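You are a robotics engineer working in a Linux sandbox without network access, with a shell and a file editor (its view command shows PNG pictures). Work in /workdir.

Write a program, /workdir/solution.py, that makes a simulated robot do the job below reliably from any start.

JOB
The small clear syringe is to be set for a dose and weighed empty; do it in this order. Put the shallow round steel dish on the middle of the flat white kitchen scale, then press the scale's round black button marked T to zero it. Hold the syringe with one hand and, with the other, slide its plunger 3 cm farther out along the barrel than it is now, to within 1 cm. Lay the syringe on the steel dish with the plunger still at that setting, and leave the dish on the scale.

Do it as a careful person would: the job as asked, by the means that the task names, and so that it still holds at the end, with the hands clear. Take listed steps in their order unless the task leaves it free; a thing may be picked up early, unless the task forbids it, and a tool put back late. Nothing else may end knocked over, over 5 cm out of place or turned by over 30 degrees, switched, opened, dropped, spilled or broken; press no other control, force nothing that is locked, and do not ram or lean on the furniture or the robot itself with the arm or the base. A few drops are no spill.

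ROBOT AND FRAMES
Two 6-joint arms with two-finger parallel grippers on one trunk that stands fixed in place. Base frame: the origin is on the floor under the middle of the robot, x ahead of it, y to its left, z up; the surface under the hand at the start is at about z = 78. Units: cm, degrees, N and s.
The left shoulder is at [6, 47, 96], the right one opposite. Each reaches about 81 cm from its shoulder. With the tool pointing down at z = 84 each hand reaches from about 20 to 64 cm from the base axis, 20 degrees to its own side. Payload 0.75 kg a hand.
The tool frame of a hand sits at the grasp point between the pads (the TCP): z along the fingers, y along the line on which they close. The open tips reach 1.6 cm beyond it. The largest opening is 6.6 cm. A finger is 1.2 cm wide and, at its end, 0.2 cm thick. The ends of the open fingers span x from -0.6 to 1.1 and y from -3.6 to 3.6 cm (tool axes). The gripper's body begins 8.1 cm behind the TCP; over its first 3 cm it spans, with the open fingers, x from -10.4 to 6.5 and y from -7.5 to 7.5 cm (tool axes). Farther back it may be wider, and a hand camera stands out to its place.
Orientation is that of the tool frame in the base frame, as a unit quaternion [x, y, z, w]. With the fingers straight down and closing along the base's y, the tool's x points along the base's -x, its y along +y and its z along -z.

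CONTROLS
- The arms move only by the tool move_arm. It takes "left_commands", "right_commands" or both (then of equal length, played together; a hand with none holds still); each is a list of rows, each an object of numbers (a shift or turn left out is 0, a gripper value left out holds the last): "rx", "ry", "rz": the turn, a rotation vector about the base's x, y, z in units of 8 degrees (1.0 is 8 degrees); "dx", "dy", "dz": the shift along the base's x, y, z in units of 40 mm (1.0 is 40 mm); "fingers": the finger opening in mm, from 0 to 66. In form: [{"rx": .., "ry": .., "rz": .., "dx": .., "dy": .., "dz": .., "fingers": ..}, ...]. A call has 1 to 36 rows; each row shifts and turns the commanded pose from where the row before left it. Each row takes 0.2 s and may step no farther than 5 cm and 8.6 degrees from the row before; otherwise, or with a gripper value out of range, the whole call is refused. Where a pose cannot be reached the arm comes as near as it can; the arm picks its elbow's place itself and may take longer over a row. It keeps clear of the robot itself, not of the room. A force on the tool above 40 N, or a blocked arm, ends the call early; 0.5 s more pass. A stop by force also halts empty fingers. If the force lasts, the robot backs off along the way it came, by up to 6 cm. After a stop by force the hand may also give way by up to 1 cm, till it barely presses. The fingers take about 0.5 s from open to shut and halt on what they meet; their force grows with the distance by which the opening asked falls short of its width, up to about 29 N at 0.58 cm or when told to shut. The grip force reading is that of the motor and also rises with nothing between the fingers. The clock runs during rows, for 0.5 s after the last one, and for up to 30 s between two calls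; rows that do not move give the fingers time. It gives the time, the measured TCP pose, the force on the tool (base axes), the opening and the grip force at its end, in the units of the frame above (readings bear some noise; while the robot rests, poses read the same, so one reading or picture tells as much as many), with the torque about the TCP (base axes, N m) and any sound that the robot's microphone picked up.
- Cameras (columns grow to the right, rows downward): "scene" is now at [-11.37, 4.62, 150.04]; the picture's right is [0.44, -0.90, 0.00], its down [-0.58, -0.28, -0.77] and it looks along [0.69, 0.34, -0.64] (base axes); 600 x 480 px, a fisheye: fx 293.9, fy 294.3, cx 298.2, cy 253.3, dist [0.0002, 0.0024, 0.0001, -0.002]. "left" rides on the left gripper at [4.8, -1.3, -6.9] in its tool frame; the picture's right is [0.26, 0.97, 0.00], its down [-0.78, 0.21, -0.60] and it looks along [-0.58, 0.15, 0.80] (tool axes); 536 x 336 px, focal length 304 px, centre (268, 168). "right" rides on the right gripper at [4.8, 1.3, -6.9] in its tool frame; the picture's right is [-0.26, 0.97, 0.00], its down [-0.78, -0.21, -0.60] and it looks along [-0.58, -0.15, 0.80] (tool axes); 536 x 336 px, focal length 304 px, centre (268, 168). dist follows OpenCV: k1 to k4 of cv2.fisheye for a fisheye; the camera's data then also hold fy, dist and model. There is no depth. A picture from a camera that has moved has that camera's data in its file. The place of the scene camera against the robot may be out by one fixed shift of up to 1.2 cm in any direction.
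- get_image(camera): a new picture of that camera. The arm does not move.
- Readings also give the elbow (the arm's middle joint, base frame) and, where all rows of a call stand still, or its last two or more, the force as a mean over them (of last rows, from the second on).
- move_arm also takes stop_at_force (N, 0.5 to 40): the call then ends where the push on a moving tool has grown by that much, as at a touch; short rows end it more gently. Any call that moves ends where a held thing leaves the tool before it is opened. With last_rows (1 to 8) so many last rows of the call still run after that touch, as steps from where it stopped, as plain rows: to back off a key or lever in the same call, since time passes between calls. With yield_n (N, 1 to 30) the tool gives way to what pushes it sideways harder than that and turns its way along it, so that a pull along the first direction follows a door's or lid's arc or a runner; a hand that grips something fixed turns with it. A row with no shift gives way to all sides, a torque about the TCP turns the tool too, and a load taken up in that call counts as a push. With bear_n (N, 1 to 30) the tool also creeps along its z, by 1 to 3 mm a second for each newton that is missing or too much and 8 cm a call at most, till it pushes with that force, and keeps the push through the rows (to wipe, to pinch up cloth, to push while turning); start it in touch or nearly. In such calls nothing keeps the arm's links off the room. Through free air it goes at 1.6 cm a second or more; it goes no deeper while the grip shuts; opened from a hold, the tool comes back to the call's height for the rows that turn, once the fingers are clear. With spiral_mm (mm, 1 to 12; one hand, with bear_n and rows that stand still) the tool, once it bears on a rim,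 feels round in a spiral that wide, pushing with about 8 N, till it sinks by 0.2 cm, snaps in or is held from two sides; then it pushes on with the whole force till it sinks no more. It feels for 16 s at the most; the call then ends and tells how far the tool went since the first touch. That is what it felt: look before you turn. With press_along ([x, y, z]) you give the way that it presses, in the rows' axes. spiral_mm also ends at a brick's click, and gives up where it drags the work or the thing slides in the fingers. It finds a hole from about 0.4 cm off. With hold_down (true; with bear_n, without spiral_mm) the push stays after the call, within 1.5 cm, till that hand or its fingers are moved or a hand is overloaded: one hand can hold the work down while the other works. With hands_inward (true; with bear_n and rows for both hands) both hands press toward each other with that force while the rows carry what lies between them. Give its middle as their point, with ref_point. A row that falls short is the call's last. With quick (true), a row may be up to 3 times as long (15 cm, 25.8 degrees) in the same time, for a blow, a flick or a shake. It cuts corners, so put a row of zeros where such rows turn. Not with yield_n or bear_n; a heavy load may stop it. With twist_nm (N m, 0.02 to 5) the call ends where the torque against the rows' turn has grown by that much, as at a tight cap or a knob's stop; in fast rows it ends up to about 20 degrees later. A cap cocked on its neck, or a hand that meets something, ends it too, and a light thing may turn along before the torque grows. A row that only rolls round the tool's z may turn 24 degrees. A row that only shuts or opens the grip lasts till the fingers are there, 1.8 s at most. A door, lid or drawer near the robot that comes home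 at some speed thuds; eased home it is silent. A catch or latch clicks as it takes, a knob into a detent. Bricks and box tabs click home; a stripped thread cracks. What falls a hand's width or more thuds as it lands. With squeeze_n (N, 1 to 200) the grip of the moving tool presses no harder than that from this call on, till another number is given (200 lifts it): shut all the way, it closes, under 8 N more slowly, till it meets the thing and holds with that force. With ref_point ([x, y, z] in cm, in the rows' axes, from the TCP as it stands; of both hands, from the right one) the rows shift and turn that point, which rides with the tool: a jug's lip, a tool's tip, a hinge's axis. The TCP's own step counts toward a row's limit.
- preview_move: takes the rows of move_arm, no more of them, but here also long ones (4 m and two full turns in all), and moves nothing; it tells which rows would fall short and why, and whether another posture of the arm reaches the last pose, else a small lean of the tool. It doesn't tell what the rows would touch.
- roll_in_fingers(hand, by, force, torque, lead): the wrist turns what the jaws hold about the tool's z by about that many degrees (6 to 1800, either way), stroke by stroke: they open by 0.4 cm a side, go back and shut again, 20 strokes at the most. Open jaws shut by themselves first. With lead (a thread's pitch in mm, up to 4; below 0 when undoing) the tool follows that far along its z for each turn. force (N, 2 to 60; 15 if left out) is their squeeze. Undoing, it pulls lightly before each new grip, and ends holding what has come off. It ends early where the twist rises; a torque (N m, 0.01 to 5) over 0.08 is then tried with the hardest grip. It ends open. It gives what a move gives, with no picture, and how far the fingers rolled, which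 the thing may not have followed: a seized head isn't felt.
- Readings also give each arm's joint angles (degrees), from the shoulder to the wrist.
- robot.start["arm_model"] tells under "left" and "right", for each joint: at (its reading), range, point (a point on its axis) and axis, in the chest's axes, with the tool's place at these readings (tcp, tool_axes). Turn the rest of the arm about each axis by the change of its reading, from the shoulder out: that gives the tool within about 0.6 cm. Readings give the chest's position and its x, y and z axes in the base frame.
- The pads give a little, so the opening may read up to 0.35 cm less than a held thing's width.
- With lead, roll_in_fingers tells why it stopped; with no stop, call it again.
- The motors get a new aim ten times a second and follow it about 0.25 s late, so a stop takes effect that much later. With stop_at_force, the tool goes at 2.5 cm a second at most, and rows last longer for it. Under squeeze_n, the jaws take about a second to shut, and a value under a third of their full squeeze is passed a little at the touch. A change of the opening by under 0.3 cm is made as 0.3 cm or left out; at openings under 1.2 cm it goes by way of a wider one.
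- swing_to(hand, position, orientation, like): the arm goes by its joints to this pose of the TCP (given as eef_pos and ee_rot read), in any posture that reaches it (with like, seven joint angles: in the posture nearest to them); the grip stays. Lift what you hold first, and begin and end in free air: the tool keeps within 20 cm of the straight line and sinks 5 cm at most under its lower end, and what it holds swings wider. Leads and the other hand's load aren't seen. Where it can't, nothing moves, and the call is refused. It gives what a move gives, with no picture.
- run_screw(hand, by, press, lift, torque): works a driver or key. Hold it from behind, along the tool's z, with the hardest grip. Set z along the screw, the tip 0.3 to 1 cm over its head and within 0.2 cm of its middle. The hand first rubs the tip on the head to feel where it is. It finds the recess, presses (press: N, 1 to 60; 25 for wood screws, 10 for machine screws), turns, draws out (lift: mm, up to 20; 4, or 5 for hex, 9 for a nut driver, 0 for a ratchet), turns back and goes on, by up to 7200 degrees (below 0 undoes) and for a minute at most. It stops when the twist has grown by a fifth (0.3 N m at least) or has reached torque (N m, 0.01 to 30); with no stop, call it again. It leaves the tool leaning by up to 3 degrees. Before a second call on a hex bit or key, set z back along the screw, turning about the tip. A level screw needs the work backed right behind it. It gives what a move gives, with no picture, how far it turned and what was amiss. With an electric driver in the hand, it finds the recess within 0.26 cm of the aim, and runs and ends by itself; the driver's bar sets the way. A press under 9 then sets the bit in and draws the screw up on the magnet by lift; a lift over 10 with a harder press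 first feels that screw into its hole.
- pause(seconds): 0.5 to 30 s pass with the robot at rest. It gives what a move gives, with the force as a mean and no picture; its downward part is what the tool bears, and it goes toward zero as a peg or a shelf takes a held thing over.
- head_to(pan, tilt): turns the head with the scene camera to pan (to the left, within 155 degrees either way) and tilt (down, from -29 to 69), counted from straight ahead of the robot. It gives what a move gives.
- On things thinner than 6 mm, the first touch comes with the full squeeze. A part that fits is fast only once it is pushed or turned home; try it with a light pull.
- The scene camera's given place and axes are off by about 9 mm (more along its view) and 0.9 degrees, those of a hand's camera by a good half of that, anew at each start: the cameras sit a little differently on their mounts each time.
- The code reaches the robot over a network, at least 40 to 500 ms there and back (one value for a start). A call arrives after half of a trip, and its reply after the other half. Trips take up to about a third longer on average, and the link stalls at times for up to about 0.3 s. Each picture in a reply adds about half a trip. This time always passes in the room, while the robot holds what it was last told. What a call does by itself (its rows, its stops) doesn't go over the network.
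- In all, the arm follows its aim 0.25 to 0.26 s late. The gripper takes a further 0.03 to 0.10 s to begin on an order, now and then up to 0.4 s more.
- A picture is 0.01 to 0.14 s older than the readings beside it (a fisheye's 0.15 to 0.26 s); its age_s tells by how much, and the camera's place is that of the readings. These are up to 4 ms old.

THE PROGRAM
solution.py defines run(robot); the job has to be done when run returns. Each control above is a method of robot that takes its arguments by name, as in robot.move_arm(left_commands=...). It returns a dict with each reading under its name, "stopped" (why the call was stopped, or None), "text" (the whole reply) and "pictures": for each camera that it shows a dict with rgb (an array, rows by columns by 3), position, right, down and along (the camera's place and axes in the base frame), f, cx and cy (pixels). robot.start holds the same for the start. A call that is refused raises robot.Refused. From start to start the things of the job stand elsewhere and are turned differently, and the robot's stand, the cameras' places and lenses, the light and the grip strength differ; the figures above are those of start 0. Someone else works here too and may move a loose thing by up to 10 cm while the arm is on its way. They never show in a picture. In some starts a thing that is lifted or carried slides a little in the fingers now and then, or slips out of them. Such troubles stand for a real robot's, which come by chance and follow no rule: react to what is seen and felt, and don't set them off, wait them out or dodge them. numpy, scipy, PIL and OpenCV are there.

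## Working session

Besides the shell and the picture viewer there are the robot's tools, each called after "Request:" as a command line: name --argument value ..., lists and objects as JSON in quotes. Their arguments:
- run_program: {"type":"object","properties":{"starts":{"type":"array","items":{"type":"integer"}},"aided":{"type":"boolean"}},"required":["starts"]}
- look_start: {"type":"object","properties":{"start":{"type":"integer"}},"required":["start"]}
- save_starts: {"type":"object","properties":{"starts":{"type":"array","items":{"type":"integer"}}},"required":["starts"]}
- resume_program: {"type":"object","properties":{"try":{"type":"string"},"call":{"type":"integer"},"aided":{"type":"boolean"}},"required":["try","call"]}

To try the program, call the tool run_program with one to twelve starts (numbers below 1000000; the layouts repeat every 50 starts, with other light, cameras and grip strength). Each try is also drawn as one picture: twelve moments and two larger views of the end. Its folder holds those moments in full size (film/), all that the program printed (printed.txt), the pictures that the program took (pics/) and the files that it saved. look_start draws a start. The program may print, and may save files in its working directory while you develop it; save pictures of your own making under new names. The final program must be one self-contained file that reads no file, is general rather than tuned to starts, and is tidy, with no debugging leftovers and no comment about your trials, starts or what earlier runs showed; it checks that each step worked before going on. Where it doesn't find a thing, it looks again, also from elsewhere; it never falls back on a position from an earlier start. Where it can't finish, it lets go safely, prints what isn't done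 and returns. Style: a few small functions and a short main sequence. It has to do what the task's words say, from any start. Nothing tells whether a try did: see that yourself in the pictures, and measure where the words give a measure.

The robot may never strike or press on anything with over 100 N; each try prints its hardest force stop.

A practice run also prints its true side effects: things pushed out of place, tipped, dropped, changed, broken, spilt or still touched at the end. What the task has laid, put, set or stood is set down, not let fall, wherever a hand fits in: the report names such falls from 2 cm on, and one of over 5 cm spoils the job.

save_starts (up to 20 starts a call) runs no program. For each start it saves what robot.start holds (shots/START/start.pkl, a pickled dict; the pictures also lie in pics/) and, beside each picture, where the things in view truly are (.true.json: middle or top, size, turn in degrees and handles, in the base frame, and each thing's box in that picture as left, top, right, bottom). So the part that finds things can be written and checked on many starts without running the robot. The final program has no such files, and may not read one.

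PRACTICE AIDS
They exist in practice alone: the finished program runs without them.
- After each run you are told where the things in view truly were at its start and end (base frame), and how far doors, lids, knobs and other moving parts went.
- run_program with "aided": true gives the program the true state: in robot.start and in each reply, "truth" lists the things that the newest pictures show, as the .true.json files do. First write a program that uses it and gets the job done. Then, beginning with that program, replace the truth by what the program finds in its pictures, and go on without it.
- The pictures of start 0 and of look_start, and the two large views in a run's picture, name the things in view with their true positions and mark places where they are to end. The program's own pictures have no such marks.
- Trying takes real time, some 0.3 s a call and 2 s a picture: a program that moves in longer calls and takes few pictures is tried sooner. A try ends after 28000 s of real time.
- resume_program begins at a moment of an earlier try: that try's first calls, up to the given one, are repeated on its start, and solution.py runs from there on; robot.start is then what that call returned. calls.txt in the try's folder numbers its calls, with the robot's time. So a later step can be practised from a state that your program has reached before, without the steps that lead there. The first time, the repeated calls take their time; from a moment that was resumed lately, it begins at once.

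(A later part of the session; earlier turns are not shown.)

```bash
cd /workdir && ls && cat build.sh && cat see.py
```

```text
__pycache__
act.py
act_old.py
act_v2.py
act_v3.py
an1.py
an2.py
an3.py
an4.py
an5.py
build.sh
collect.py
dev.py
err.py
fault.py
fing.py
fing2.py
lg.py
map.pkl
mkmap.py
mont.py
mounts.pkl
off.py
pics
pnp.py
pv.py
runs
sb.py
see.py
see_old.py
see_v2.py
see_v3.py
shots
show.py
solution.py
start0
startposes.pkl
t1.py
t10.py
t11.py
t12.py
t13.py
t14.py
t15.py
t16.py
t17.py
t2.py
t3.py
t4.py
t5.py
t6.py
t7.py
t8.py
t9.py
v
#!/bin/sh
cd /workdir
if [ "$1" = final ]; then cat see.py act.py > solution.py; else cat see.py act.py dev.py > solution.py; fi
python3 -m py_compile solution.py && wc -l solution.py
"""Weigh an empty syringe: dish on the scale, tare, plunger out by 3 cm, syringe on the dish."""
from collections import namedtuple
from contextlib import suppress

import cv2
import numpy as np
from scipy.optimize import least_squares
from scipy.spatial.transform import Rotation as Rot

# Lengths are in cm and angles in degrees. A thing's pose is (x, y, yaw).
BENCH = 78.0
SCALE_TOP = BENCH + 1.8
SCALE_HALF = (11.0, 8.5)     # the scale's x runs towards the end with the display
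PAN, BUTTON, DISPLAY = (-1.6, 0.0), (8.6, 5.5), (8.6, 0.0)
BUTTON_RADIUS, BUTTON_HEIGHT = 0.93, 0.3
DISH_RADIUS, DISH_HEIGHT = 4.92, 2.35
RIM = SCALE_TOP + DISH_HEIGHT
BARREL_RADIUS = 0.85
HEAD = 9.0                   # the syringe's x runs from the back of the dark stopper to the head
DISH_SLOPE, PINCH_RADIUS = 23, 4.2
MIDDLE, BALANCE = (3.7, 0), (1.5, 0)    # of the plunger; where the barrel is taken
DOSE = 3.0

WORK_MIDDLE, SAFE_LEVEL = (42, -2), BENCH + 10
WRIST, EASY_REACH, FULL_REACH = 21.5, 56.5, 58.5
OPEN, SQUEEZE = 6.6, 20
STAGE_YAW, HOLD_TILT, PULL_TILT = -90, 22, 30

TIP = np.array([0.3, 0.0, 1.55])    # middle of the fingertips, in tool axes
FINGER = np.array([[-0.74, 0, -1.5], [-0.26, 0, 1.55], [1.0, -0.16, 1.2], [1.2, 1.0, -0.5]])


# ---------------------------------------------------------------- pictures

def unit(yaw):
    return np.array([np.cos(np.radians(yaw)), np.sin(np.radians(yaw))])


def bearing(vector):
    return np.degrees(np.arctan2(vector[1], vector[0]))


def on(pose, point):
    """Base (x, y) of a point given in a thing's own axes."""
    return pose[:2] + point[0] * unit(pose[2]) + point[1] * unit(pose[2] + 90)


def grid(xs, ys):
    return np.stack(np.meshgrid(xs, ys, indexing="ij"), -1).reshape(-1, 2)


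def ring(radius, count):
    return radius * unit(np.arange(count) * 360 / count).T


def pixels(picture, points):
    """Where base points lie in a picture."""
    local = (points - picture["position"]) @ picture["axes"]
    flat = local[..., :2] / np.maximum(local[..., 2:], 1e-3)
    if picture.get("model") == "fisheye":
        radius = np.linalg.norm(flat, axis=-1, keepdims=True) + 1e-9
        angle = np.arctan(radius)
        flat = flat / radius * angle * np.polyval([*picture["dist"][::-1], 1], angle ** 2)
    return flat * [picture["f"], picture.get("fy", picture["f"])] + [picture["cx"] - 0.5, picture["cy"] - 0.5]


def on_plane(picture, spots, z):
    """Base points at height z that these pixels of a hand's picture show."""
    flat = (spots - [picture["cx"] - 0.5, picture["cy"] - 0.5]) / picture["f"]
    rays = np.c_[flat, np.ones(len(flat))] @ picture["axes"].T
    return picture["position"] + rays * (z - picture["position"][2]) / rays[:, 2:]


def lookup(image, spots):
    return cv2.remap(image, spots.astype(np.float32), None, cv2.INTER_LINEAR, borderValue=(np.nan,) * 4)


class TopView:
    """A picture redrawn as a level plane from above: log brightness and greyness, NaN where hidden."""

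    def __init__(self, picture, z, centre, half):
        self.cell = 0.2 if picture.get("model") == "fisheye" else 0.06
        self.corner = np.asarray(centre[:2]) - half
        steps = np.arange(0, 2 * half, self.cell)
        x, y = np.meshgrid(self.corner[0] + steps, self.corner[1] + steps)
        rgb = picture["rgb"].astype(np.float32) + 8
        rgb[picture["hidden"]] = np.nan
        rgb = cv2.GaussianBlur(lookup(rgb, pixels(picture, np.dstack([x, y, 0 * x + z]))), (3, 3), 0)
        self.image = np.log(np.dstack([rgb.mean(2) / 255, rgb[..., 2] / rgb[..., 0]]))

    def at(self, poses, points):
        """(brightness, greyness) at a thing's points, each as poses by points."""
        poses, points = np.atleast_2d(poses), np.atleast_2d(points)
        spots = (poses[:, :1] - self.corner[0] + 1j * (poses[:, 1:2] - self.corner[1])
                 + np.exp(1j * np.radians(poses[:, 2:3])) * (points[:, 0] + 1j * points[:, 1])) / self.cell
        values = lookup(self.image, np.dstack([spots.real, spots.imag]))
        return values[..., 0], values[..., 1]

    def stands_out(self, poses, inner, outer):
        """From -1 to 1: the inner points are grey and differ from the outer ones."""
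        (light, grey), (light_out, grey_out) = self.at(poses, inner), self.at(poses, outer)
        both_grey = np.clip((grey_out + 0.35) / 0.15, 0, 1)
        contrast = np.maximum((grey - grey_out) / 0.25, -1 + both_grey) + both_grey * np.abs(light - light_out) / 0.3
        return np.tanh(contrast) * np.clip((grey + 0.55) / 0.3, 0, 1)

    def greyer(self, poses, grey, brown):
        """From -1 to 1: the first points are greyer than the second."""
        return np.tanh((self.at(poses, grey)[1] - self.at(poses, brown)[1]) / 0.15)

    def darker(self, poses, dark, bright):
        """From -1 to 1: the first points are darker than the second."""
        return np.tanh((self.at(poses, bright)[0] - self.at(poses, dark)[0]) / 0.5)


def fit_of(signs):
    """One figure for each pose from weighted signs; what is hidden counts for nothing."""
    return sum(weight * np.nan_to_num(values).mean(1) for weight, values in signs)


def scale_signs(view, poses):
    long, wide = SCALE_HALF
    sides, ends = grid(np.linspace(-8.5, 8.5, 10), [-wide, wide]), grid([-long, long], np.linspace(-6, 6, 8))
    edge, out = np.r_[sides, ends], np.r_[np.sign(sides) * [0, 1], np.sign(ends) * [1, 0]]
    return [(0.3, view.stands_out(poses, edge - 0.25 * out, edge + 0.25 * out)),
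            (0.4, view.stands_out(poses, edge - 1.2 * out, edge + 1.2 * out)),
            (0.3, view.darker(poses, BUTTON + ring(0.6, 8), BUTTON + ring(1.3, 8)))]


def button_signs(view, poses):
    return [(0.5, view.darker(poses, ring(BUTTON_RADIUS - gap, 16), ring(BUTTON_RADIUS + gap, 16)))
            for gap in (0.1, 0.3)]


def dish_signs(view, poses):
    rim = ring(1, 40)
    return [(0.4, view.stands_out(poses, rim * (DISH_RADIUS - 0.15), rim * (DISH_RADIUS + 0.15))),
            (0.4, view.stands_out(poses, rim * (DISH_RADIUS - 0.5), rim * (DISH_RADIUS + 0.5))),
            (0.2, view.darker(poses, rim[::2] * (DISH_RADIUS - 0.4), rim[::2] * 2))]


def bar_signs(view, poses):
    """The syringe as the far scene camera shows it: a dim grey bar, about its middle, on plain bench."""
    along = np.linspace(-4.5, 4.5, 10)
    light, grey = view.at(poses, grid(along, [0]))
    dim, greyer, plain = [], [], []
    for side in (-1, 1):
        near, far = view.at(poses, grid(along, [1.5 * side])), view.at(poses, grid(along, [2.8 * side]))
        dim.append(np.tanh((near[0] - light) / 0.2))
        greyer.append(np.tanh((grey - near[1]) / 0.12))
        plain.append(np.exp(-((near[0] - far[0]) / 0.25) ** 2) * (far[0] > -1.6) * (light > -2))
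    plain = np.minimum(*plain)
    return [(0.5, np.minimum(*dim) * plain), (0.5, np.minimum(*greyer) * plain)]


def syringe_signs(view, poses):
    """The opaque plunger: an even grey bar with a dark stopper at one end."""
    along, across = np.linspace(0.4, HEAD - 0.6, 12), [-0.4, 0.4]
    rod = np.fmax(*[view.at(poses, grid(along, [y]))[0] for y in across])
    even = np.exp(-((rod - np.roll(rod, 1, axis=1)) / 0.5) ** 2) * np.clip((rod + 1.9) / 0.4, 0, 1)
    even[np.isnan(even) & np.isfinite(rod)] = 1

    def flanks(inner, outer):
        return even * np.minimum(*[view.stands_out(poses, grid(along, [inner * side]), grid(along, [outer * side]))
                                   for side in (-1, 1)])

    stopper = grid([-0.2, -0.6, -1.0], across)
    behind = view.darker(poses, stopper, stopper * [-1, 1])
    apart = np.fmin(view.stands_out(poses, stopper, stopper * [1, 3.3]), view.stands_out(poses, stopper, stopper - [1.4, 0]))
    head = view.stands_out(poses, grid([HEAD, HEAD - 0.6], across), grid([HEAD + 0.4, HEAD + 0.9], across))
    return [(0.25, flanks(0.35, 1.3)), (0.25, flanks(0.6, 0.95)), (0.15, behind), (0.2, np.minimum(behind, apart)), (0.15, head)]


def barrel_signs(view, poses):
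    """The nozzle, the shoulder and the flange, about the place that the stopper has when pushed home."""
    nozzle, wings = np.linspace(-2.6, -1.9, 4), [-1.6, -1.25, 1.25, 1.6]
    return [(0.3, np.minimum(*[view.greyer(poses, grid(nozzle, [0]), grid(nozzle, [side])) for side in (-0.55, 0.55)])),
            (0.1, view.greyer(poses, [-2.6, 0], [-3.05, 0])),
            (0.2, view.greyer(poses, grid([-1.35], [-0.55, 0.55]), grid([-1.9], [-0.55, 0.55]))),
            (0.4, np.minimum(*[view.greyer(poses, grid([7.5], wings), grid([7.5 + way], wings)) for way in (-0.45, 0.45)]))]


# What shows a thing, the least fit, its middle, its turns either way, the search step, the heights to try.
Kind = namedtuple("Kind", "signs least middle turn step levels", defaults=((0, 0), 0, 0.4, (0,)))
SCALE = Kind(scale_signs, 0.65, turn=180, step=0.9)
KEY = Kind(button_signs, 0.6)
DISH = Kind(dish_signs, 0.5, step=0.35, levels=(-1, -0.5, 0, 0.5, 1))
SYRINGE = Kind(syringe_signs, 0.65, MIDDLE, 180)
BAR = Kind(bar_signs, 0.2, turn=90)


def plunger_setting(picture, syringe, z):
    """How far the plunger is out, or NaN if the barrel doesn't show clearly."""
    view, settings = TopView(picture, z, syringe, 12), np.arange(-0.3, 5.8, 0.05)
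    poses = np.array([[*on(syringe, MIDDLE) - (MIDDLE[0] + setting) * unit(yaw), yaw]
                      for setting, yaw in grid(settings, syringe[2] + np.arange(-3, 4))])
    scores = fit_of(barrel_signs(view, poses)).reshape(len(settings), -1).max(1)
    best = settings[np.argmax(scores)]
    return best if scores.max() > 0.15 + max(scores[np.abs(settings - best) > 0.6].max(), 0.2) else np.nan


def reads_zero(picture, scale):
    """Whether the display shows just a 0 before its unit; None if it can't be read."""
    view = TopView(picture, SCALE_TOP, on(scale, DISPLAY), 5)
    light = view.at(scale, DISPLAY + grid(np.arange(-2, 2, 0.05), np.arange(-3.4, 3.4, 0.05)))[0].reshape(80, -1)
    ink = cv2.morphologyEx(np.nan_to_num(light), cv2.MORPH_BLACKHAT, np.ones((11, 11))) > 0.2
    boxes = cv2.connectedComponentsWithStats(ink.astype(np.uint8))[2][1:]
    glyphs = sorted((box for box in boxes if box[4] > 40 and box[3] > 8), key=lambda box: box[0])
    if len(glyphs) < 2 or not all(22 < box[3] < 40 for box in glyphs) or np.isnan(light[24:-24, 18:-18]).any():
        return None
    left, top, width, height, _ = glyphs[0]
    hollow = not ink[top + height * 3 // 10:top + height * 7 // 10, left + width // 2].any()
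    return len(glyphs) == 2 and hollow


def climb(score, guess, spread):
    """The best-scoring point near a guess, by sampling again and again round the best tries."""
    rng = np.random.default_rng(0)
    tries = np.vstack([guess, guess + np.asarray(spread) * rng.uniform(-1, 1, (300, len(guess)))])
    for _ in range(10):
        best = tries[np.argsort(score(tries))[-30:]]
        tries = np.vstack([best, rng.multivariate_normal(best.mean(0), 2 * np.cov(best.T), 200)])
    return best[-1]


def matches(picture, kind, z, guess, radius, turn):
    """Poses near a guess that fit a kind of thing at height z, as (pose, fit, share in sight)."""
    view = TopView(picture, z, guess, radius + 15)

    def score(poses):
        return fit_of(kind.signs(view, poses))

    step = min(kind.step * max(view.cell / 0.15, 1), radius / 6)
    offsets, turns = np.arange(-radius, radius + 1e-6, step), np.arange(-turn, turn + 1e-6, 6)
    poses = guess + np.stack(np.meshgrid(offsets, offsets, turns), -1).reshape(-1, 3)
    scores = np.concatenate([score(poses[k:k + 20000]) for k in range(0, len(poses), 20000)])
    found = []
    while len(found) < 3 + radius / 4 and scores.max() > 0:
        seed = poses[np.argmax(scores)]
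        scores[(np.abs(poses - seed) < [2 + radius / 8, 2 + radius / 8, 30]).all(1)] = 0
        pose = climb(score, seed, [1.5 * step, 1.5 * step, min(turn, 6)])
        sight = sum(weight * np.isfinite(values).mean() for weight, values in kind.signs(view, pose))
        found.append((pose, score(pose)[0] / max(sight, 0.3), sight))
    return found


def locate(picture, kind, z, guess, radius, turn, leniency=0.0):
    """The pose of a thing near a guess, or None if it doesn't show there."""
    found = [match for level in kind.levels for match in matches(picture, kind, z + level, guess, radius, turn)]
    pose, fit, _ = max(found, key=lambda match: match[1] * np.sqrt(match[2]), default=(None, 0, 0))
    return pose if fit > kind.least - leniency else None


def finger_outline(opening):
    """Points round the end of each finger in tool axes, as fingers by corners."""
    return np.array([(FINGER + [0, opening / 2, 0]) * [1, side, 1] for side in (-1, 1)])


def finger_mask(camera, opening):
    """The pixels that the hand's own fingers cover."""
    mask = np.zeros(camera["rgb"].shape[:2], np.uint8)
    for side_end, tip, tip_end, back in pixels(camera, finger_outline(opening)):
        outline = np.int32([tip + 9 * (side_end - tip), tip, tip_end, tip_end + 9 * (back - tip_end)])
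        cv2.fillPoly(mask, [outline], 1)
    return cv2.dilate(mask, np.ones((7, 7))) > 0


def camera_shift(camera, pictures, opening):
    """How far the hand's camera sits from its given place (tool axes), from the fingers' outline."""
    bright = np.max([picture["rgb"].max(2) for picture in pictures], 0).astype(np.float32)
    bright = np.clip((bright - 25) / 60, 0, 1)
    corners = finger_outline(opening)
    share = np.linspace(0.12, 0.88, 8)[:, None]

    def score(shifts, image, gap):
        spots = pixels(camera, corners - shifts[:, None, None])[:, :, :, None]
        edges = np.diff(spots, axis=2)
        out = edges[..., ::-1] * np.array([[-1, 1], [1, -1]])[:, None, None]
        out *= gap / np.linalg.norm(out, axis=-1, keepdims=True)
        spots = spots[:, :, :-1] + share * edges
        outside, inside = (lookup(image, (spots + side * out).reshape(len(shifts), -1, 2)) for side in (1, -1))
        return np.nan_to_num(outside - inside).mean(1)

    shift = np.zeros(3)
    for gap, spread in ((12, 1.5), (5, 0.6), (2, 0.25)):
        image = cv2.GaussianBlur(bright, (0, 0), 0.7 * gap)
        shift = climb(lambda shifts: score(shifts, image, gap), shift, [spread] * 3)
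    return shift, score(shift[None], image, gap)[0]


def grain_pairs(first, second):
    """Pixels that show the same spots of the bench's grain in two pictures."""
    features = []
    for picture in (first, second):
        rgb = picture["rgb"]
        smooth = cv2.blur(rgb, (5, 5)).astype(int)
        wood = (smooth[..., 0] > 1.25 * smooth[..., 2] + 15) & ~picture["hidden"]
        grey = cv2.createCLAHE(3, (4, 4)).apply(cv2.cvtColor(rgb, cv2.COLOR_RGB2GRAY))
        features.append(cv2.SIFT_create(1500, contrastThreshold=0.015).detectAndCompute(
            grey, cv2.erode(wood.astype(np.uint8), np.ones((7, 7)))))
    (keys, marks), (keys2, marks2) = features
    if min(len(keys), len(keys2)) < 20:
        return np.empty((0, 2, 2))
    pairs = np.array([(keys[a.queryIdx].pt, keys2[a.trainIdx].pt)
                      for a, b in cv2.BFMatcher().knnMatch(marks, marks2, k=2) if a.distance < 0.85 * b.distance])
    if len(pairs) < 12:
        return np.empty((0, 2, 2))
    return pairs[cv2.findHomography(pairs[:, 0], pairs[:, 1], cv2.RANSAC, 1.5)[1][:, 0] > 0]


def hand_skew(pictures):
    """The turn from the hand's read to its true attitude: the one that makes the bench level in all views."""
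    links = [(a, b, grain_pairs(pictures[a], pictures[b])) for a in range(len(pictures)) for b in range(a)]

    def misfit(values):
        slack = values[4:].reshape(-1, 6)
        views = []
        for picture, own in zip(pictures, slack):
            turn = Rot.from_rotvec(values[:3] + own[:3], degrees=True)
            views.append(dict(picture, axes=turn.as_matrix() @ picture["axes"],
                              position=picture["tcp"] + own[3:] + turn.apply(picture["position"] - picture["tcp"])))
        errors = [np.arcsinh(pixels(views[b], on_plane(views[a], pairs[:, 0], BENCH + values[3])) - pairs[:, 1])
                  for a, b, pairs in links]
        return np.r_[np.vstack(errors).ravel(), values[:4] / [3, 3, 3, 0.5], (slack / np.repeat([0.3, 0.15], 3)).ravel()]

    values = least_squares(misfit, np.zeros(4 + 6 * len(pictures))).x
    return Rot.from_rotvec(values[:3], degrees=True), sum(len(pairs) for _, _, pairs in links)
```

```bash
cd /workdir && cat act.py
```

```text
# ---------------------------------------------------------------- hands

class Setback(Exception):
    """A step didn't work out and has to be tried again."""


def attitude(yaw, lean):
    """Fingers down, the camera facing along yaw, then the fingers swung towards the level vector lean."""
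    return (Rot.from_rotvec([lean[1], -lean[0], 0], degrees=True) * Rot.from_euler("z", yaw, degrees=True)
            * Rot.from_quat([0, 1, 0, 0]))


def with_axes(picture):
    return dict(picture, position=np.array(picture["position"]), hidden=np.zeros(picture["rgb"].shape[:2], bool),
                axes=np.array([picture["right"], picture["down"], picture["along"]]).T)


class Hand:
    """One arm. Its aim is the commanded fingertips' place, yaw and lean: (x, y, z, yaw, lean x, lean y)."""

    def __init__(self, robot, side):
        self.robot, self.side = robot, side
        self.sign = 1 if side == "left" else -1
        self.shoulder, self.rest = np.array([6.0, 47 * self.sign, 96]), np.array([29.0, 35 * self.sign, 99])
        self.skew, self.shift, self.rise = Rot.identity(), np.zeros(3), 0.0
        self.drag, self.taken_from = 0.0, None
        self.note(robot.start)
        self.sent = tcp, rot = self.read
        self.aim = np.r_[self.tip, bearing(rot.apply([-1, 0, 0])), 0, 0]
        picture = with_axes(robot.start["pictures"][side])
        self.camera = dict(picture, position=rot.inv().apply(picture["position"] - tcp),
                           axes=rot.inv().as_matrix() @ picture["axes"])

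    @property
    def tip(self):
        return self.read[0] + (self.skew * self.read[1]).apply(TIP) + [0, 0, self.rise]

    def note(self, reply):
        self.reply, self.opening = reply, reply[self.side + "_grip_width"]
        self.borne = reply[self.side + "_contact_force"][2]
        self.read = np.array(reply[self.side + "_eef_pos"]), Rot.from_quat(reply[self.side + "_ee_rot"])

    def play(self, rows, **options):
        for first in range(0, len(rows), 36):
            try:
                self.note(self.robot.move_arm(**{self.side + "_commands": rows[first:first + 36]}, **options))
                trouble = "out of reach" if "out of reach" in self.reply["text"] else self.reply["stopped"]
            except self.robot.Refused as refusal:
                trouble = refusal
            if trouble:
                self.sent, self.aim[:3] = self.read, self.tip
                raise Setback(f"the {self.side} hand was stopped: {trouble}")

    def send(self, aim, pace=3.0):
        """Command a straight move, at up to pace cm a row, as far as the arm reaches."""
        while self.stretch(aim[:3], aim[4:]) > FULL_REACH:
            aim[:2] -= 0.1 * unit(self.radial(aim))
        way = aim - self.aim
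        count = int(np.ceil(max(np.linalg.norm(way[:3]) / pace, np.abs(way[3:]).sum() / 7, 1)))
        rows = []
        for stop in np.linspace(self.aim, aim, count + 1)[1:]:
            rot = attitude(stop[3], stop[4:])
            tcp, rot = stop[:3] - rot.apply(TIP) - [0, 0, self.rise], self.skew.inv() * rot
            step = np.r_[(tcp - self.sent[0]) / 4, (rot * self.sent[1].inv()).as_rotvec(degrees=True) / 8]
            parts = int(max(np.linalg.norm(step[:3]), np.linalg.norm(step[3:]))) + 1
            rows += [dict(zip(("dx", "dy", "dz", "rx", "ry", "rz"), map(float, step / parts)))] * parts
            self.sent = tcp, rot
        self.aim = np.array(aim, float)
        self.play(rows)

    def nudge(self, way, pace=1.0):
        self.send(self.aim + [*way, 0, 0, 0], pace)

    def fingers(self, opening, squeeze=200):
        self.play([{"fingers": 10.0 * opening}] * 3, squeeze_n=squeeze)

    def travel(self, tip, yaw, lean=(0, 0)):
        """Take the empty hand to a pose by way of a safe level."""
        if self.tip[2] < SAFE_LEVEL - 1.5:
            self.nudge([0, 0, SAFE_LEVEL + 1 - self.aim[2]], 3)
        self.send(np.r_[tip[:2], max(tip[2], SAFE_LEVEL), yaw, lean])
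        if tip[2] < SAFE_LEVEL:
            self.nudge([0, 0, tip[2] - SAFE_LEVEL], 3)
            self.drag = self.borne

    def carry(self, place, yaw, lean, level):
        """Take a held thing to a place, no higher than it has to be."""
        for _ in range(4):
            if self.tip[2] < level - 0.3:
                self.nudge([0, 0, level - self.tip[2]])
        self.send(np.r_[place[:2], self.aim[2], yaw, lean], 1.5)

    def park(self):
        if np.abs(self.aim[:2] - self.rest[:2]).max() > 1:
            self.travel(self.rest, 0)

    def creep(self, target):
        """Come down on a place in short steps, steering by the readings, since the joints stick."""
        for _ in range(8):
            error = target - self.tip
            if np.linalg.norm(error[:2]) < 0.2 and error[2] > -0.2 or self.borne > self.drag + 10:
                break
            self.nudge([*error[:2], np.clip(error[2], -1.2, 0)])
        if np.linalg.norm((target - self.tip)[:2]) > 0.6:
            raise Setback(f"the {self.side} hand didn't get to its place")

    def touch(self, target, push=3.0):
        """Come down till something near the target's height bears a push beyond the joints' drag, then ease off."""
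        self.creep(target + [0, 0, 1.3])
        while self.tip[2] > target[2] - 2.5:
            height = self.tip[2]
            self.nudge([*0.4 * (target - self.tip)[:2] * (self.borne < self.drag + 1), -0.25], 0.15)
            if self.borne > self.drag + push and height - self.tip[2] < 0.12:
                break
        height = self.tip[2]
        self.nudge([0, 0, height - 0.1 - self.aim[2]], 0.4)
        if not -2.5 < height - target[2] < 1.6:
            raise Setback(f"the {self.side} hand met nothing at the height it expected")
        return height

    def grip(self, place, z, widths):
        """Close on a thing that lies at height z, after feeling for that level; gives the fingertips' height over it."""
        lowest = np.abs((self.skew * self.read[1]).as_matrix()[2, :2]) @ [0.6, self.opening / 2 + 0.1]
        error = z + lowest - self.touch(np.r_[place, z + lowest])
        self.fingers(0, SQUEEZE)
        if not widths[0] <= self.opening <= widths[1]:
            raise Setback(f"the {self.side} hand didn't close on the thing")
        self.rise += error
        self.aim[2] += error
        self.taken_from = np.r_[self.tip, self.aim[3:]]
        return self.tip[2] - z

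    def let_go(self):
        self.taken_from = None
        self.fingers(min(self.opening + 2.2, OPEN))
        self.nudge([0, 0, 8], 1.5)
        self.fingers(OPEN)

    def radial(self, place):
        return bearing(place[:2] - self.shoulder[:2])

    def stretch(self, tip, lean=(0, 0)):
        """Distance from the shoulder to the wrist."""
        return np.linalg.norm(tip - attitude(0, lean).apply([0, 0, WRIST]) - self.shoulder)

    def lean_for(self, tip):
        """The least outward lean that brings a place within easy reach, as far as the hand's body allows."""
        leans = np.arange(0, 31, 3)[:, None] * unit(self.radial(tip))
        return next((lean for lean in leans if self.stretch(tip, lean) < EASY_REACH), leans[-1])

    def look(self):
        """A picture from the hand's camera, with the camera's pose corrected."""
        picture = with_axes(self.robot.get_image(camera=self.side)["pictures"][self.side])
        rot = Rot.from_matrix(picture["axes"] @ self.camera["axes"].T)
        tcp = picture["position"] - rot.apply(self.camera["position"]) + [0, 0, self.rise]
        place = self.camera["position"] + self.shift
        return dict(picture, tcp=tcp, position=tcp + (self.skew * rot).apply(place),
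                    axes=self.skew.as_matrix() @ picture["axes"],
                    hidden=finger_mask(dict(self.camera, position=place), self.opening))

    def view(self, point, yaw=None, lean=None, gap=12.0):
        """Stand back from a point so that it shows between the open fingertips, and take a picture."""
        yaw = self.radial(point) if yaw is None else yaw
        lean = self.lean_for(point + gap * np.r_[-0.45 * unit(yaw), 0.9]) if lean is None else lean
        ray = attitude(yaw, lean).apply(TIP - self.camera["position"])
        self.travel(point - gap * ray / np.linalg.norm(ray), yaw, lean)
        return self.look()

    def calibrate(self, place):
        """Learn the camera's seat from the fingers and the hand's true attitude from the bench's grain."""
        pictures = []
        for offset in ((0, 0, 14), (-6, 5, 16), (1, 8, 19), (4, -2, 17), (-4, -4, 14)):
            tip = np.r_[place, BENCH] + offset * np.array([1, self.sign, 1])
            self.travel(tip, self.radial(place), self.lean_for(tip))
            pictures.append(self.look())
            if len(pictures) >= 3:
                shift, outline = camera_shift(self.camera, pictures, self.opening)
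                seated = [dict(picture, position=picture["position"] + picture["axes"] @ self.camera["axes"].T @ shift)
                          for picture in pictures]
                skew, spots = hand_skew(seated)
                if outline > 0.4 and spots > 60:
                    break
        self.shift, self.skew = shift, skew


# ---------------------------------------------------------------- finding things

class Rig:
    """The robot's two hands and what it knows of the job."""

    def __init__(self, robot):
        self.robot = robot
        self.left, self.right = Hand(robot, "left"), Hand(robot, "right")
        self.scale = self.dish = self.syringe = self.setting = None

    def take(self, hand):
        """Make room for one hand."""
        (self.right if hand is self.left else self.left).park()
        return hand

    def scene(self, pan=0, tilt=50):
        self.left.park()
        self.right.park()
        self.robot.head_to(pan=pan, tilt=tilt)
        self.robot.pause(seconds=0.5)
        return with_axes(self.robot.get_image(camera="scene")["pictures"]["scene"])


def guesses(rig, known, kind, z):
    """Places worth a close look: where the thing was last, where the scene camera sees its like, then everywhere."""
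    if known is not None:
        yield known[:2]
    for pan, tilt in ((0, 50), (-15, 56)):
        found = matches(rig.scene(pan, tilt), kind, z, np.r_[WORK_MIDDLE, 0], 28, kind.turn)
        places = []
        for pose, fit, _ in sorted(found, key=lambda match: -match[1] * match[2]):
            if fit > 0.25 and pose[0] < 66 and all(np.linalg.norm(pose[:2] - place) > 6 for place in places):
                places.append(pose[:2])
        yield from places[:4]
    yield from grid([28, 40, 52], [-30, -18, -6, 6, 18])


def inspect(hand, place, kind, z, gap=12):
    """The thing's pose from a centred close look near a place; None if it isn't there."""
    for leniency in (0.15, 0.1, 0):
        picture = hand.view(np.r_[place, z], gap=gap)
        pose = locate(picture, kind, z, np.r_[place, 0], 8, kind.turn, leniency)
        if pose is None:
            return None
        if np.linalg.norm(on(pose, kind.middle) - place) < 2.5:
            return locate(picture, kind, z, pose, 1, min(kind.turn, 6))
        place = on(pose, kind.middle)
    return None


def confirm(hand, pose, kind, z):
    """The thing's pose as seen from where the hand is now; a setback if it is no longer there."""
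    seen = locate(hand.look(), kind, z, pose, 2, min(kind.turn, 12))
    if seen is None or np.linalg.norm((seen - pose)[:2]) > 2.7:
        raise Setback("a thing is no longer where it was seen")
    return seen


def ground(rig, place):
    """Height of what a thing at this place lies on: the scale or the bench."""
    offset = place[:2] - rig.scale[:2]
    inside = np.abs([offset @ unit(rig.scale[2]), offset @ unit(rig.scale[2] + 90)]) < SCALE_HALF
    return SCALE_TOP if inside.all() else BENCH


def find_scale(rig):
    for place in guesses(rig, rig.scale, SCALE, SCALE_TOP):
        pose = inspect(rig.take(rig.left), place, SCALE, SCALE_TOP, gap=24)
        if pose is not None:
            rig.scale = pose
            return
    raise Setback("the scale wasn't found")


def find_dish(rig):
    """Sets the dish's pose, and gives the hand that saw it and can reach it."""
    for place in guesses(rig, rig.dish, DISH, BENCH + DISH_HEIGHT):
        hand = rig.take(rig.left if dish_stretch(rig.left, place) < FULL_REACH else rig.right)
        pose = inspect(hand, place, DISH, ground(rig, place) + DISH_HEIGHT)
        if pose is not None:
            rig.dish = pose
            return hand
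    raise Setback("the dish wasn't found")


def find_syringe(rig):
    """Sets the syringe's pose, and gives the hand that saw it."""
    known = None if rig.syringe is None else on(rig.syringe, MIDDLE)
    for place in guesses(rig, known, BAR, BENCH + BARREL_RADIUS):
        hand = rig.take(rig.right if place[1] < 0 else rig.left)
        pose = inspect(hand, place, SYRINGE, ground(rig, place) + BARREL_RADIUS)
        if pose is not None:
            rig.syringe = np.r_[pose[:2], (pose[2] - STAGE_YAW + 180) % 360 - 180 + STAGE_YAW]
            return hand
    raise Setback("the syringe wasn't found")


def bare_spot(rig, outline, cost, thing):
    """The place with most bare bench round an outline, less a cost. The points of thing don't count as taken."""
    picture = rig.scene()
    view = TopView(picture, BENCH, WORK_MIDDLE, 36)
    light = np.nan_to_num(view.image[..., 0], nan=-9)
    taken = ((light < -1.5) | (cv2.morphologyEx(light, cv2.MORPH_BLACKHAT, np.ones((15, 15))) > 0.3)).astype(np.uint8)
    scale = locate(picture, SCALE, SCALE_TOP, rig.scale, 5, 6)
    corner = view.corner if scale is None else view.corner + (rig.scale - scale)[:2]
    for point in thing:
        cv2.circle(taken, np.int32((point - corner) / view.cell), int(3.5 / view.cell), 0, -1)
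    corners = [on(rig.scale, point) for point in np.array([[1, 1], [1, -1], [-1, -1], [-1, 1]]) * SCALE_HALF]
    cv2.fillPoly(taken, [np.int32((corners - corner) / view.cell)], 1)
    room = cv2.distanceTransform(1 - taken, cv2.DIST_L2, 5) * view.cell
    places = grid(np.arange(25, 52.0), np.arange(-25, 16.0))
    clearance = np.nan_to_num(lookup(room, (places[:, None] + outline - corner) / view.cell)).min(1)
    return places[np.argmax(np.minimum(clearance, 6) - [cost(np.r_[place, BENCH]) for place in places])]


# ---------------------------------------------------------------- the job

def prepare(rig):
    for hand in (rig.right, rig.left):
        hand.fingers(OPEN)
        rig.take(hand).calibrate(np.array([32, 12 * hand.sign - 4]))


def dish_grip(hand, place):
    """Fingertips' place, yaw and lean that pinch the dish's wall on the side nearest the shoulder."""
    outward = hand.radial(place)
    return place[:2] - PINCH_RADIUS * unit(outward), outward + 90 * hand.sign, DISH_SLOPE * unit(outward)


def dish_stretch(hand, place):
    spot, _, lean = dish_grip(hand, place)
    return hand.stretch(np.r_[spot, BENCH + 3], lean)


def move_dish(rig, hand, goal):
    """Carry the dish by its wall to a place and set it down there."""
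    dish, z, rig.dish = rig.dish, ground(rig, rig.dish), None
    spot, yaw, lean = dish_grip(hand, dish)
    hand.travel(np.r_[spot, z + 5.5], yaw, lean)
    hand.fingers(3.2)
    dish = confirm(hand, dish, DISH, z + DISH_HEIGHT)
    held = hand.grip(dish_grip(hand, dish)[0], z, (0.12, 0.8))
    spot, yaw, lean = dish_grip(hand, goal)
    hand.carry(spot, yaw, lean, SCALE_TOP + held + 1.5)
    hand.touch(np.r_[spot, ground(rig, goal) + held])
    rig.dish = np.r_[goal, 0]
    hand.let_go()


def place_dish(rig, within):
    """See to it that the dish stands on the middle of the scale; tells whether it had to be moved."""
    allowance = np.zeros(2)
    for moves in range(4):
        find_scale(rig)
        hand, goal = find_dish(rig), on(rig.scale, PAN)
        miss = rig.dish[:2] - goal
        if np.linalg.norm(miss) < within:
            return moves > 0
        if np.linalg.norm(miss) < 2.5 and moves > 0:
            allowance -= 0.6 * miss
        if dish_stretch(hand, goal) > FULL_REACH:
            goal = bare_spot(rig, ring(3, 8), lambda place: max(dish_stretch(rig.left, place), dish_stretch(hand, place), 54),
                             rig.dish[:2] + ring(3, 8))
        move_dish(rig, hand, goal + allowance)
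    raise Setback("the dish isn't on the middle of the scale")


def shows_zero(rig):
    """Read the display from several sides, since lamps glare on it, till two readings agree."""
    hand, display, readings = rig.take(rig.left), np.r_[on(rig.scale, DISPLAY), SCALE_TOP], []
    for turn in (60, 30, 0, -30):
        zero = reads_zero(hand.view(display, hand.radial(display) + turn, gap=10), rig.scale)
        if zero is not None and zero in readings:
            return zero
        readings.append(zero)
    raise Setback("the display can't be read")


def tare(rig):
    place_dish(rig, 1.3)
    z = SCALE_TOP + BUTTON_HEIGHT
    for push in (6, 10, 16):
        hand, tip = rig.take(rig.left), np.r_[on(rig.scale, BUTTON), z]
        hand.travel(tip + [0, 0, 3.5], hand.radial(tip), hand.lean_for(tip))
        hand.fingers(0, SQUEEZE)
        tip[:2] = confirm(hand, np.r_[tip[:2], 0], KEY, z)[:2]
        hand.touch(tip, push)
        hand.nudge([0, 0, 6])
        hand.fingers(OPEN)
        if not place_dish(rig, 2.2) and shows_zero(rig):
            return
    raise Setback("the scale doesn't show zero")


def grip_syringe(rig, hand, along, yaw, lean):
    """Close a hand on the lying syringe at a point along it; gives the fingertips' height over its underside."""
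    z = ground(rig, on(rig.syringe, MIDDLE))
    hand.travel(np.r_[on(rig.syringe, (along, 0)), z + 4.5], yaw, lean)
    hand.fingers(3.8)
    rig.syringe = confirm(hand, rig.syringe, SYRINGE, z + BARREL_RADIUS)
    return hand.grip(on(rig.syringe, (along, 0)) + 0.55 * np.tan(np.radians(lean)), z, (0.8, 2.1))


def move_syringe(rig, hand, goal, lean):
    """Lay the syringe down in another pose on the bench."""
    start, end = on(rig.syringe, BALANCE), on(goal, BALANCE)
    ways = [(rig.syringe[2] + 180 * half, goal[2] - rig.syringe[2] + 360 * extra)
            for half in range(-3, 4) for extra in (-1, 0, 1)]
    yaw, turn = min(ways, key=lambda way: max(abs(way[0] - hand.radial(start)), abs(sum(way) - hand.radial(end))))
    held = grip_syringe(rig, hand, BALANCE[0], yaw, lean)
    rig.syringe = goal
    hand.carry(end, yaw + turn, lean, SCALE_TOP + held + 1.5)
    hand.touch(np.r_[end, BENCH + held])
    hand.let_go()


def overreach(rig, spot):
    """By how much a syringe staged with its stopper here lies too far for a hand, or too near the trunk."""
    return max(rig.left.stretch(spot, HOLD_TILT * unit(STAGE_YAW)) - 51, 28 - spot[0],
               rig.right.stretch(spot + [*HEAD * unit(STAGE_YAW), 0], -PULL_TILT * unit(STAGE_YAW)) - 50, 0)


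def stage_syringe(rig):
    """Bring the syringe to where both hands can work on it, with its plunger towards the right hand."""
    for _ in range(4):
        hand = find_syringe(rig)
        here = np.r_[rig.syringe[:2], ground(rig, on(rig.syringe, MIDDLE))]
        if abs(rig.syringe[2] - STAGE_YAW) < 10 and overreach(rig, here) < 2.5 and here[2] == BENCH:
            return
        lean = hand.lean_for(np.r_[on(rig.syringe, BALANCE), here[2]])
        yaw = rig.syringe[2] if lean.any() else STAGE_YAW    # a leaning hand only fetches it nearer
        along = np.linspace(-4, HEAD + DOSE, 9)[:, None]

        def cost(spot):
            reach = max(hand.stretch(spot) - 53, 0) + (0 if lean.any() else overreach(rig, spot))
            return reach + 0.05 * np.linalg.norm(spot - here)

        spot = bare_spot(rig, along * unit(yaw), cost, here[:2] + along[:-2] * unit(rig.syringe[2]))
        move_syringe(rig, hand, np.r_[spot, yaw], lean)
    raise Setback("the syringe doesn't lie where both hands reach it")


def measure(rig, z=BENCH + BARREL_RADIUS):
    """Look straight down on the staged syringe: sets its pose, and gives the plunger's setting."""
    hand, yaw, readings = rig.take(rig.right), rig.syringe[2], []
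    for along, gap in ((-1.2, 11), (-1.2, 14), (-2.5, 12), (0, 16)):
        picture = hand.view(np.r_[on(rig.syringe, (along, 0)), z], yaw, -PULL_TILT * unit(yaw), gap)
        pose = locate(picture, SYRINGE, z, rig.syringe, 4, 24)
        if pose is not None:
            rig.syringe, setting = pose, plunger_setting(picture, pose, z)
            alike = [reading for reading in readings if abs(reading - setting) < 0.4]
            if alike:
                return (alike[0] + setting) / 2
            readings.append(setting)
    raise Setback("the plunger's setting can't be seen")


def slide_plunger(rig, by):
    """The left hand holds the barrel while the right one slides the plunger along it."""
    left, right, yaw = rig.left, rig.right, rig.syringe[2]
    right.nudge([*16 * unit(yaw), 0], 3)
    grip_syringe(rig, left, -0.3, yaw + 180, HOLD_TILT * unit(yaw))
    grip_syringe(rig, right, HEAD - 0.35, yaw, -PULL_TILT * unit(yaw))
    left.note(right.reply)
    way = np.r_[unit(rig.syringe[2]), 0]
    goal = right.tip - left.tip + by * way
    right.nudge([0, 0, 1.0])
    for _ in range(10):
        error = left.tip + goal - right.tip
        if abs(error @ way) < 0.12:
            break
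        right.nudge(np.clip(error, -0.8, 0.8), 0.3)
        left.note(right.reply)
    rig.syringe = rig.syringe + by * way
    right.let_go()
    right.nudge(8 * way, 3)
    left.let_go()


def set_dose(rig):
    stage_syringe(rig)
    for _ in range(5):
        setting = measure(rig)
        if rig.setting is None:
            rig.setting = setting + DOSE
        if abs(rig.setting - setting) < 0.4:
            return
        slide_plunger(rig, rig.setting - setting)
    raise Setback("the plunger isn't at its setting")


def lay_syringe(rig):
    """Lay the syringe across the dish's rim."""
    place_dish(rig, 2.2)
    hand, yaw = rig.take(rig.left), rig.syringe[2]
    lean = HOLD_TILT * unit(yaw)
    held = grip_syringe(rig, hand, -0.3, yaw + 180, lean)
    hand.carry(rig.dish, yaw + 180, lean, RIM + held + 1.8)
    rig.dish = confirm(hand, rig.dish, DISH, RIM)
    rig.syringe = np.r_[rig.dish[:2] - 0.25 * unit(yaw), yaw]
    hand.touch(np.r_[on(rig.syringe, (-0.1, 0)), RIM + held])
    hand.let_go()


def lies_on_dish(rig):
    """Whether the scale shows a weight and the syringe is seen across the dish, balanced well inside the rim."""
    if shows_zero(rig):
        return False
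    hand = find_dish(rig)
    guess = np.r_[rig.dish[:2], STAGE_YAW]
    for yaw, gap in ((0, 18), (-35, 16), (25, 20)):
        picture = hand.view(np.r_[on(guess, (2, 0)), RIM], yaw, gap=gap)
        syringe = locate(picture, SYRINGE, RIM + BARREL_RADIUS, guess, 4, 48, leniency=0.08)
        if syringe is not None:
            return np.linalg.norm(on(syringe, BALANCE) - guess[:2]) < DISH_RADIUS - 0.5
    return False


def weigh_syringe(rig):
    if rig.setting is not None and lies_on_dish(rig):
        return
    set_dose(rig)
    lay_syringe(rig)
    if not lies_on_dish(rig):
        raise Setback("the syringe isn't on the dish")


def recover(rig):
    """Put back whatever is still held, and draw the hands clear."""
    for hand in (rig.right, rig.left):
        with suppress(Setback):
            if hand.taken_from is not None and hand.opening > 0.05 and np.linalg.norm(hand.tip - hand.taken_from[:3]) > 4:
                hand.carry(hand.taken_from, hand.taken_from[3], hand.taken_from[4:], hand.tip[2])
                hand.touch(hand.taken_from[:3])
        with suppress(Setback):
            if hand.opening < OPEN - 0.5:
                hand.let_go()


def attempt(rig, step, tries=8):
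    for _ in range(tries):
        try:
            step(rig)
            return True
        except Setback as setback:
            print("Setback:", setback)
            recover(rig)
    return False


def run(robot):
    rig = Rig(robot)
    steps = [(prepare, "getting the hands ready"), (tare, "dish on the scale and zeroed"),
             (weigh_syringe, "plunger set and syringe on the dish")]
    while steps and attempt(rig, steps[0][0]):
        steps.pop(0)
    with suppress(Setback):
        rig.right.park()
        rig.left.park()
    print("Not done: " + "; ".join(name for _, name in steps) if steps else "Done.")
```

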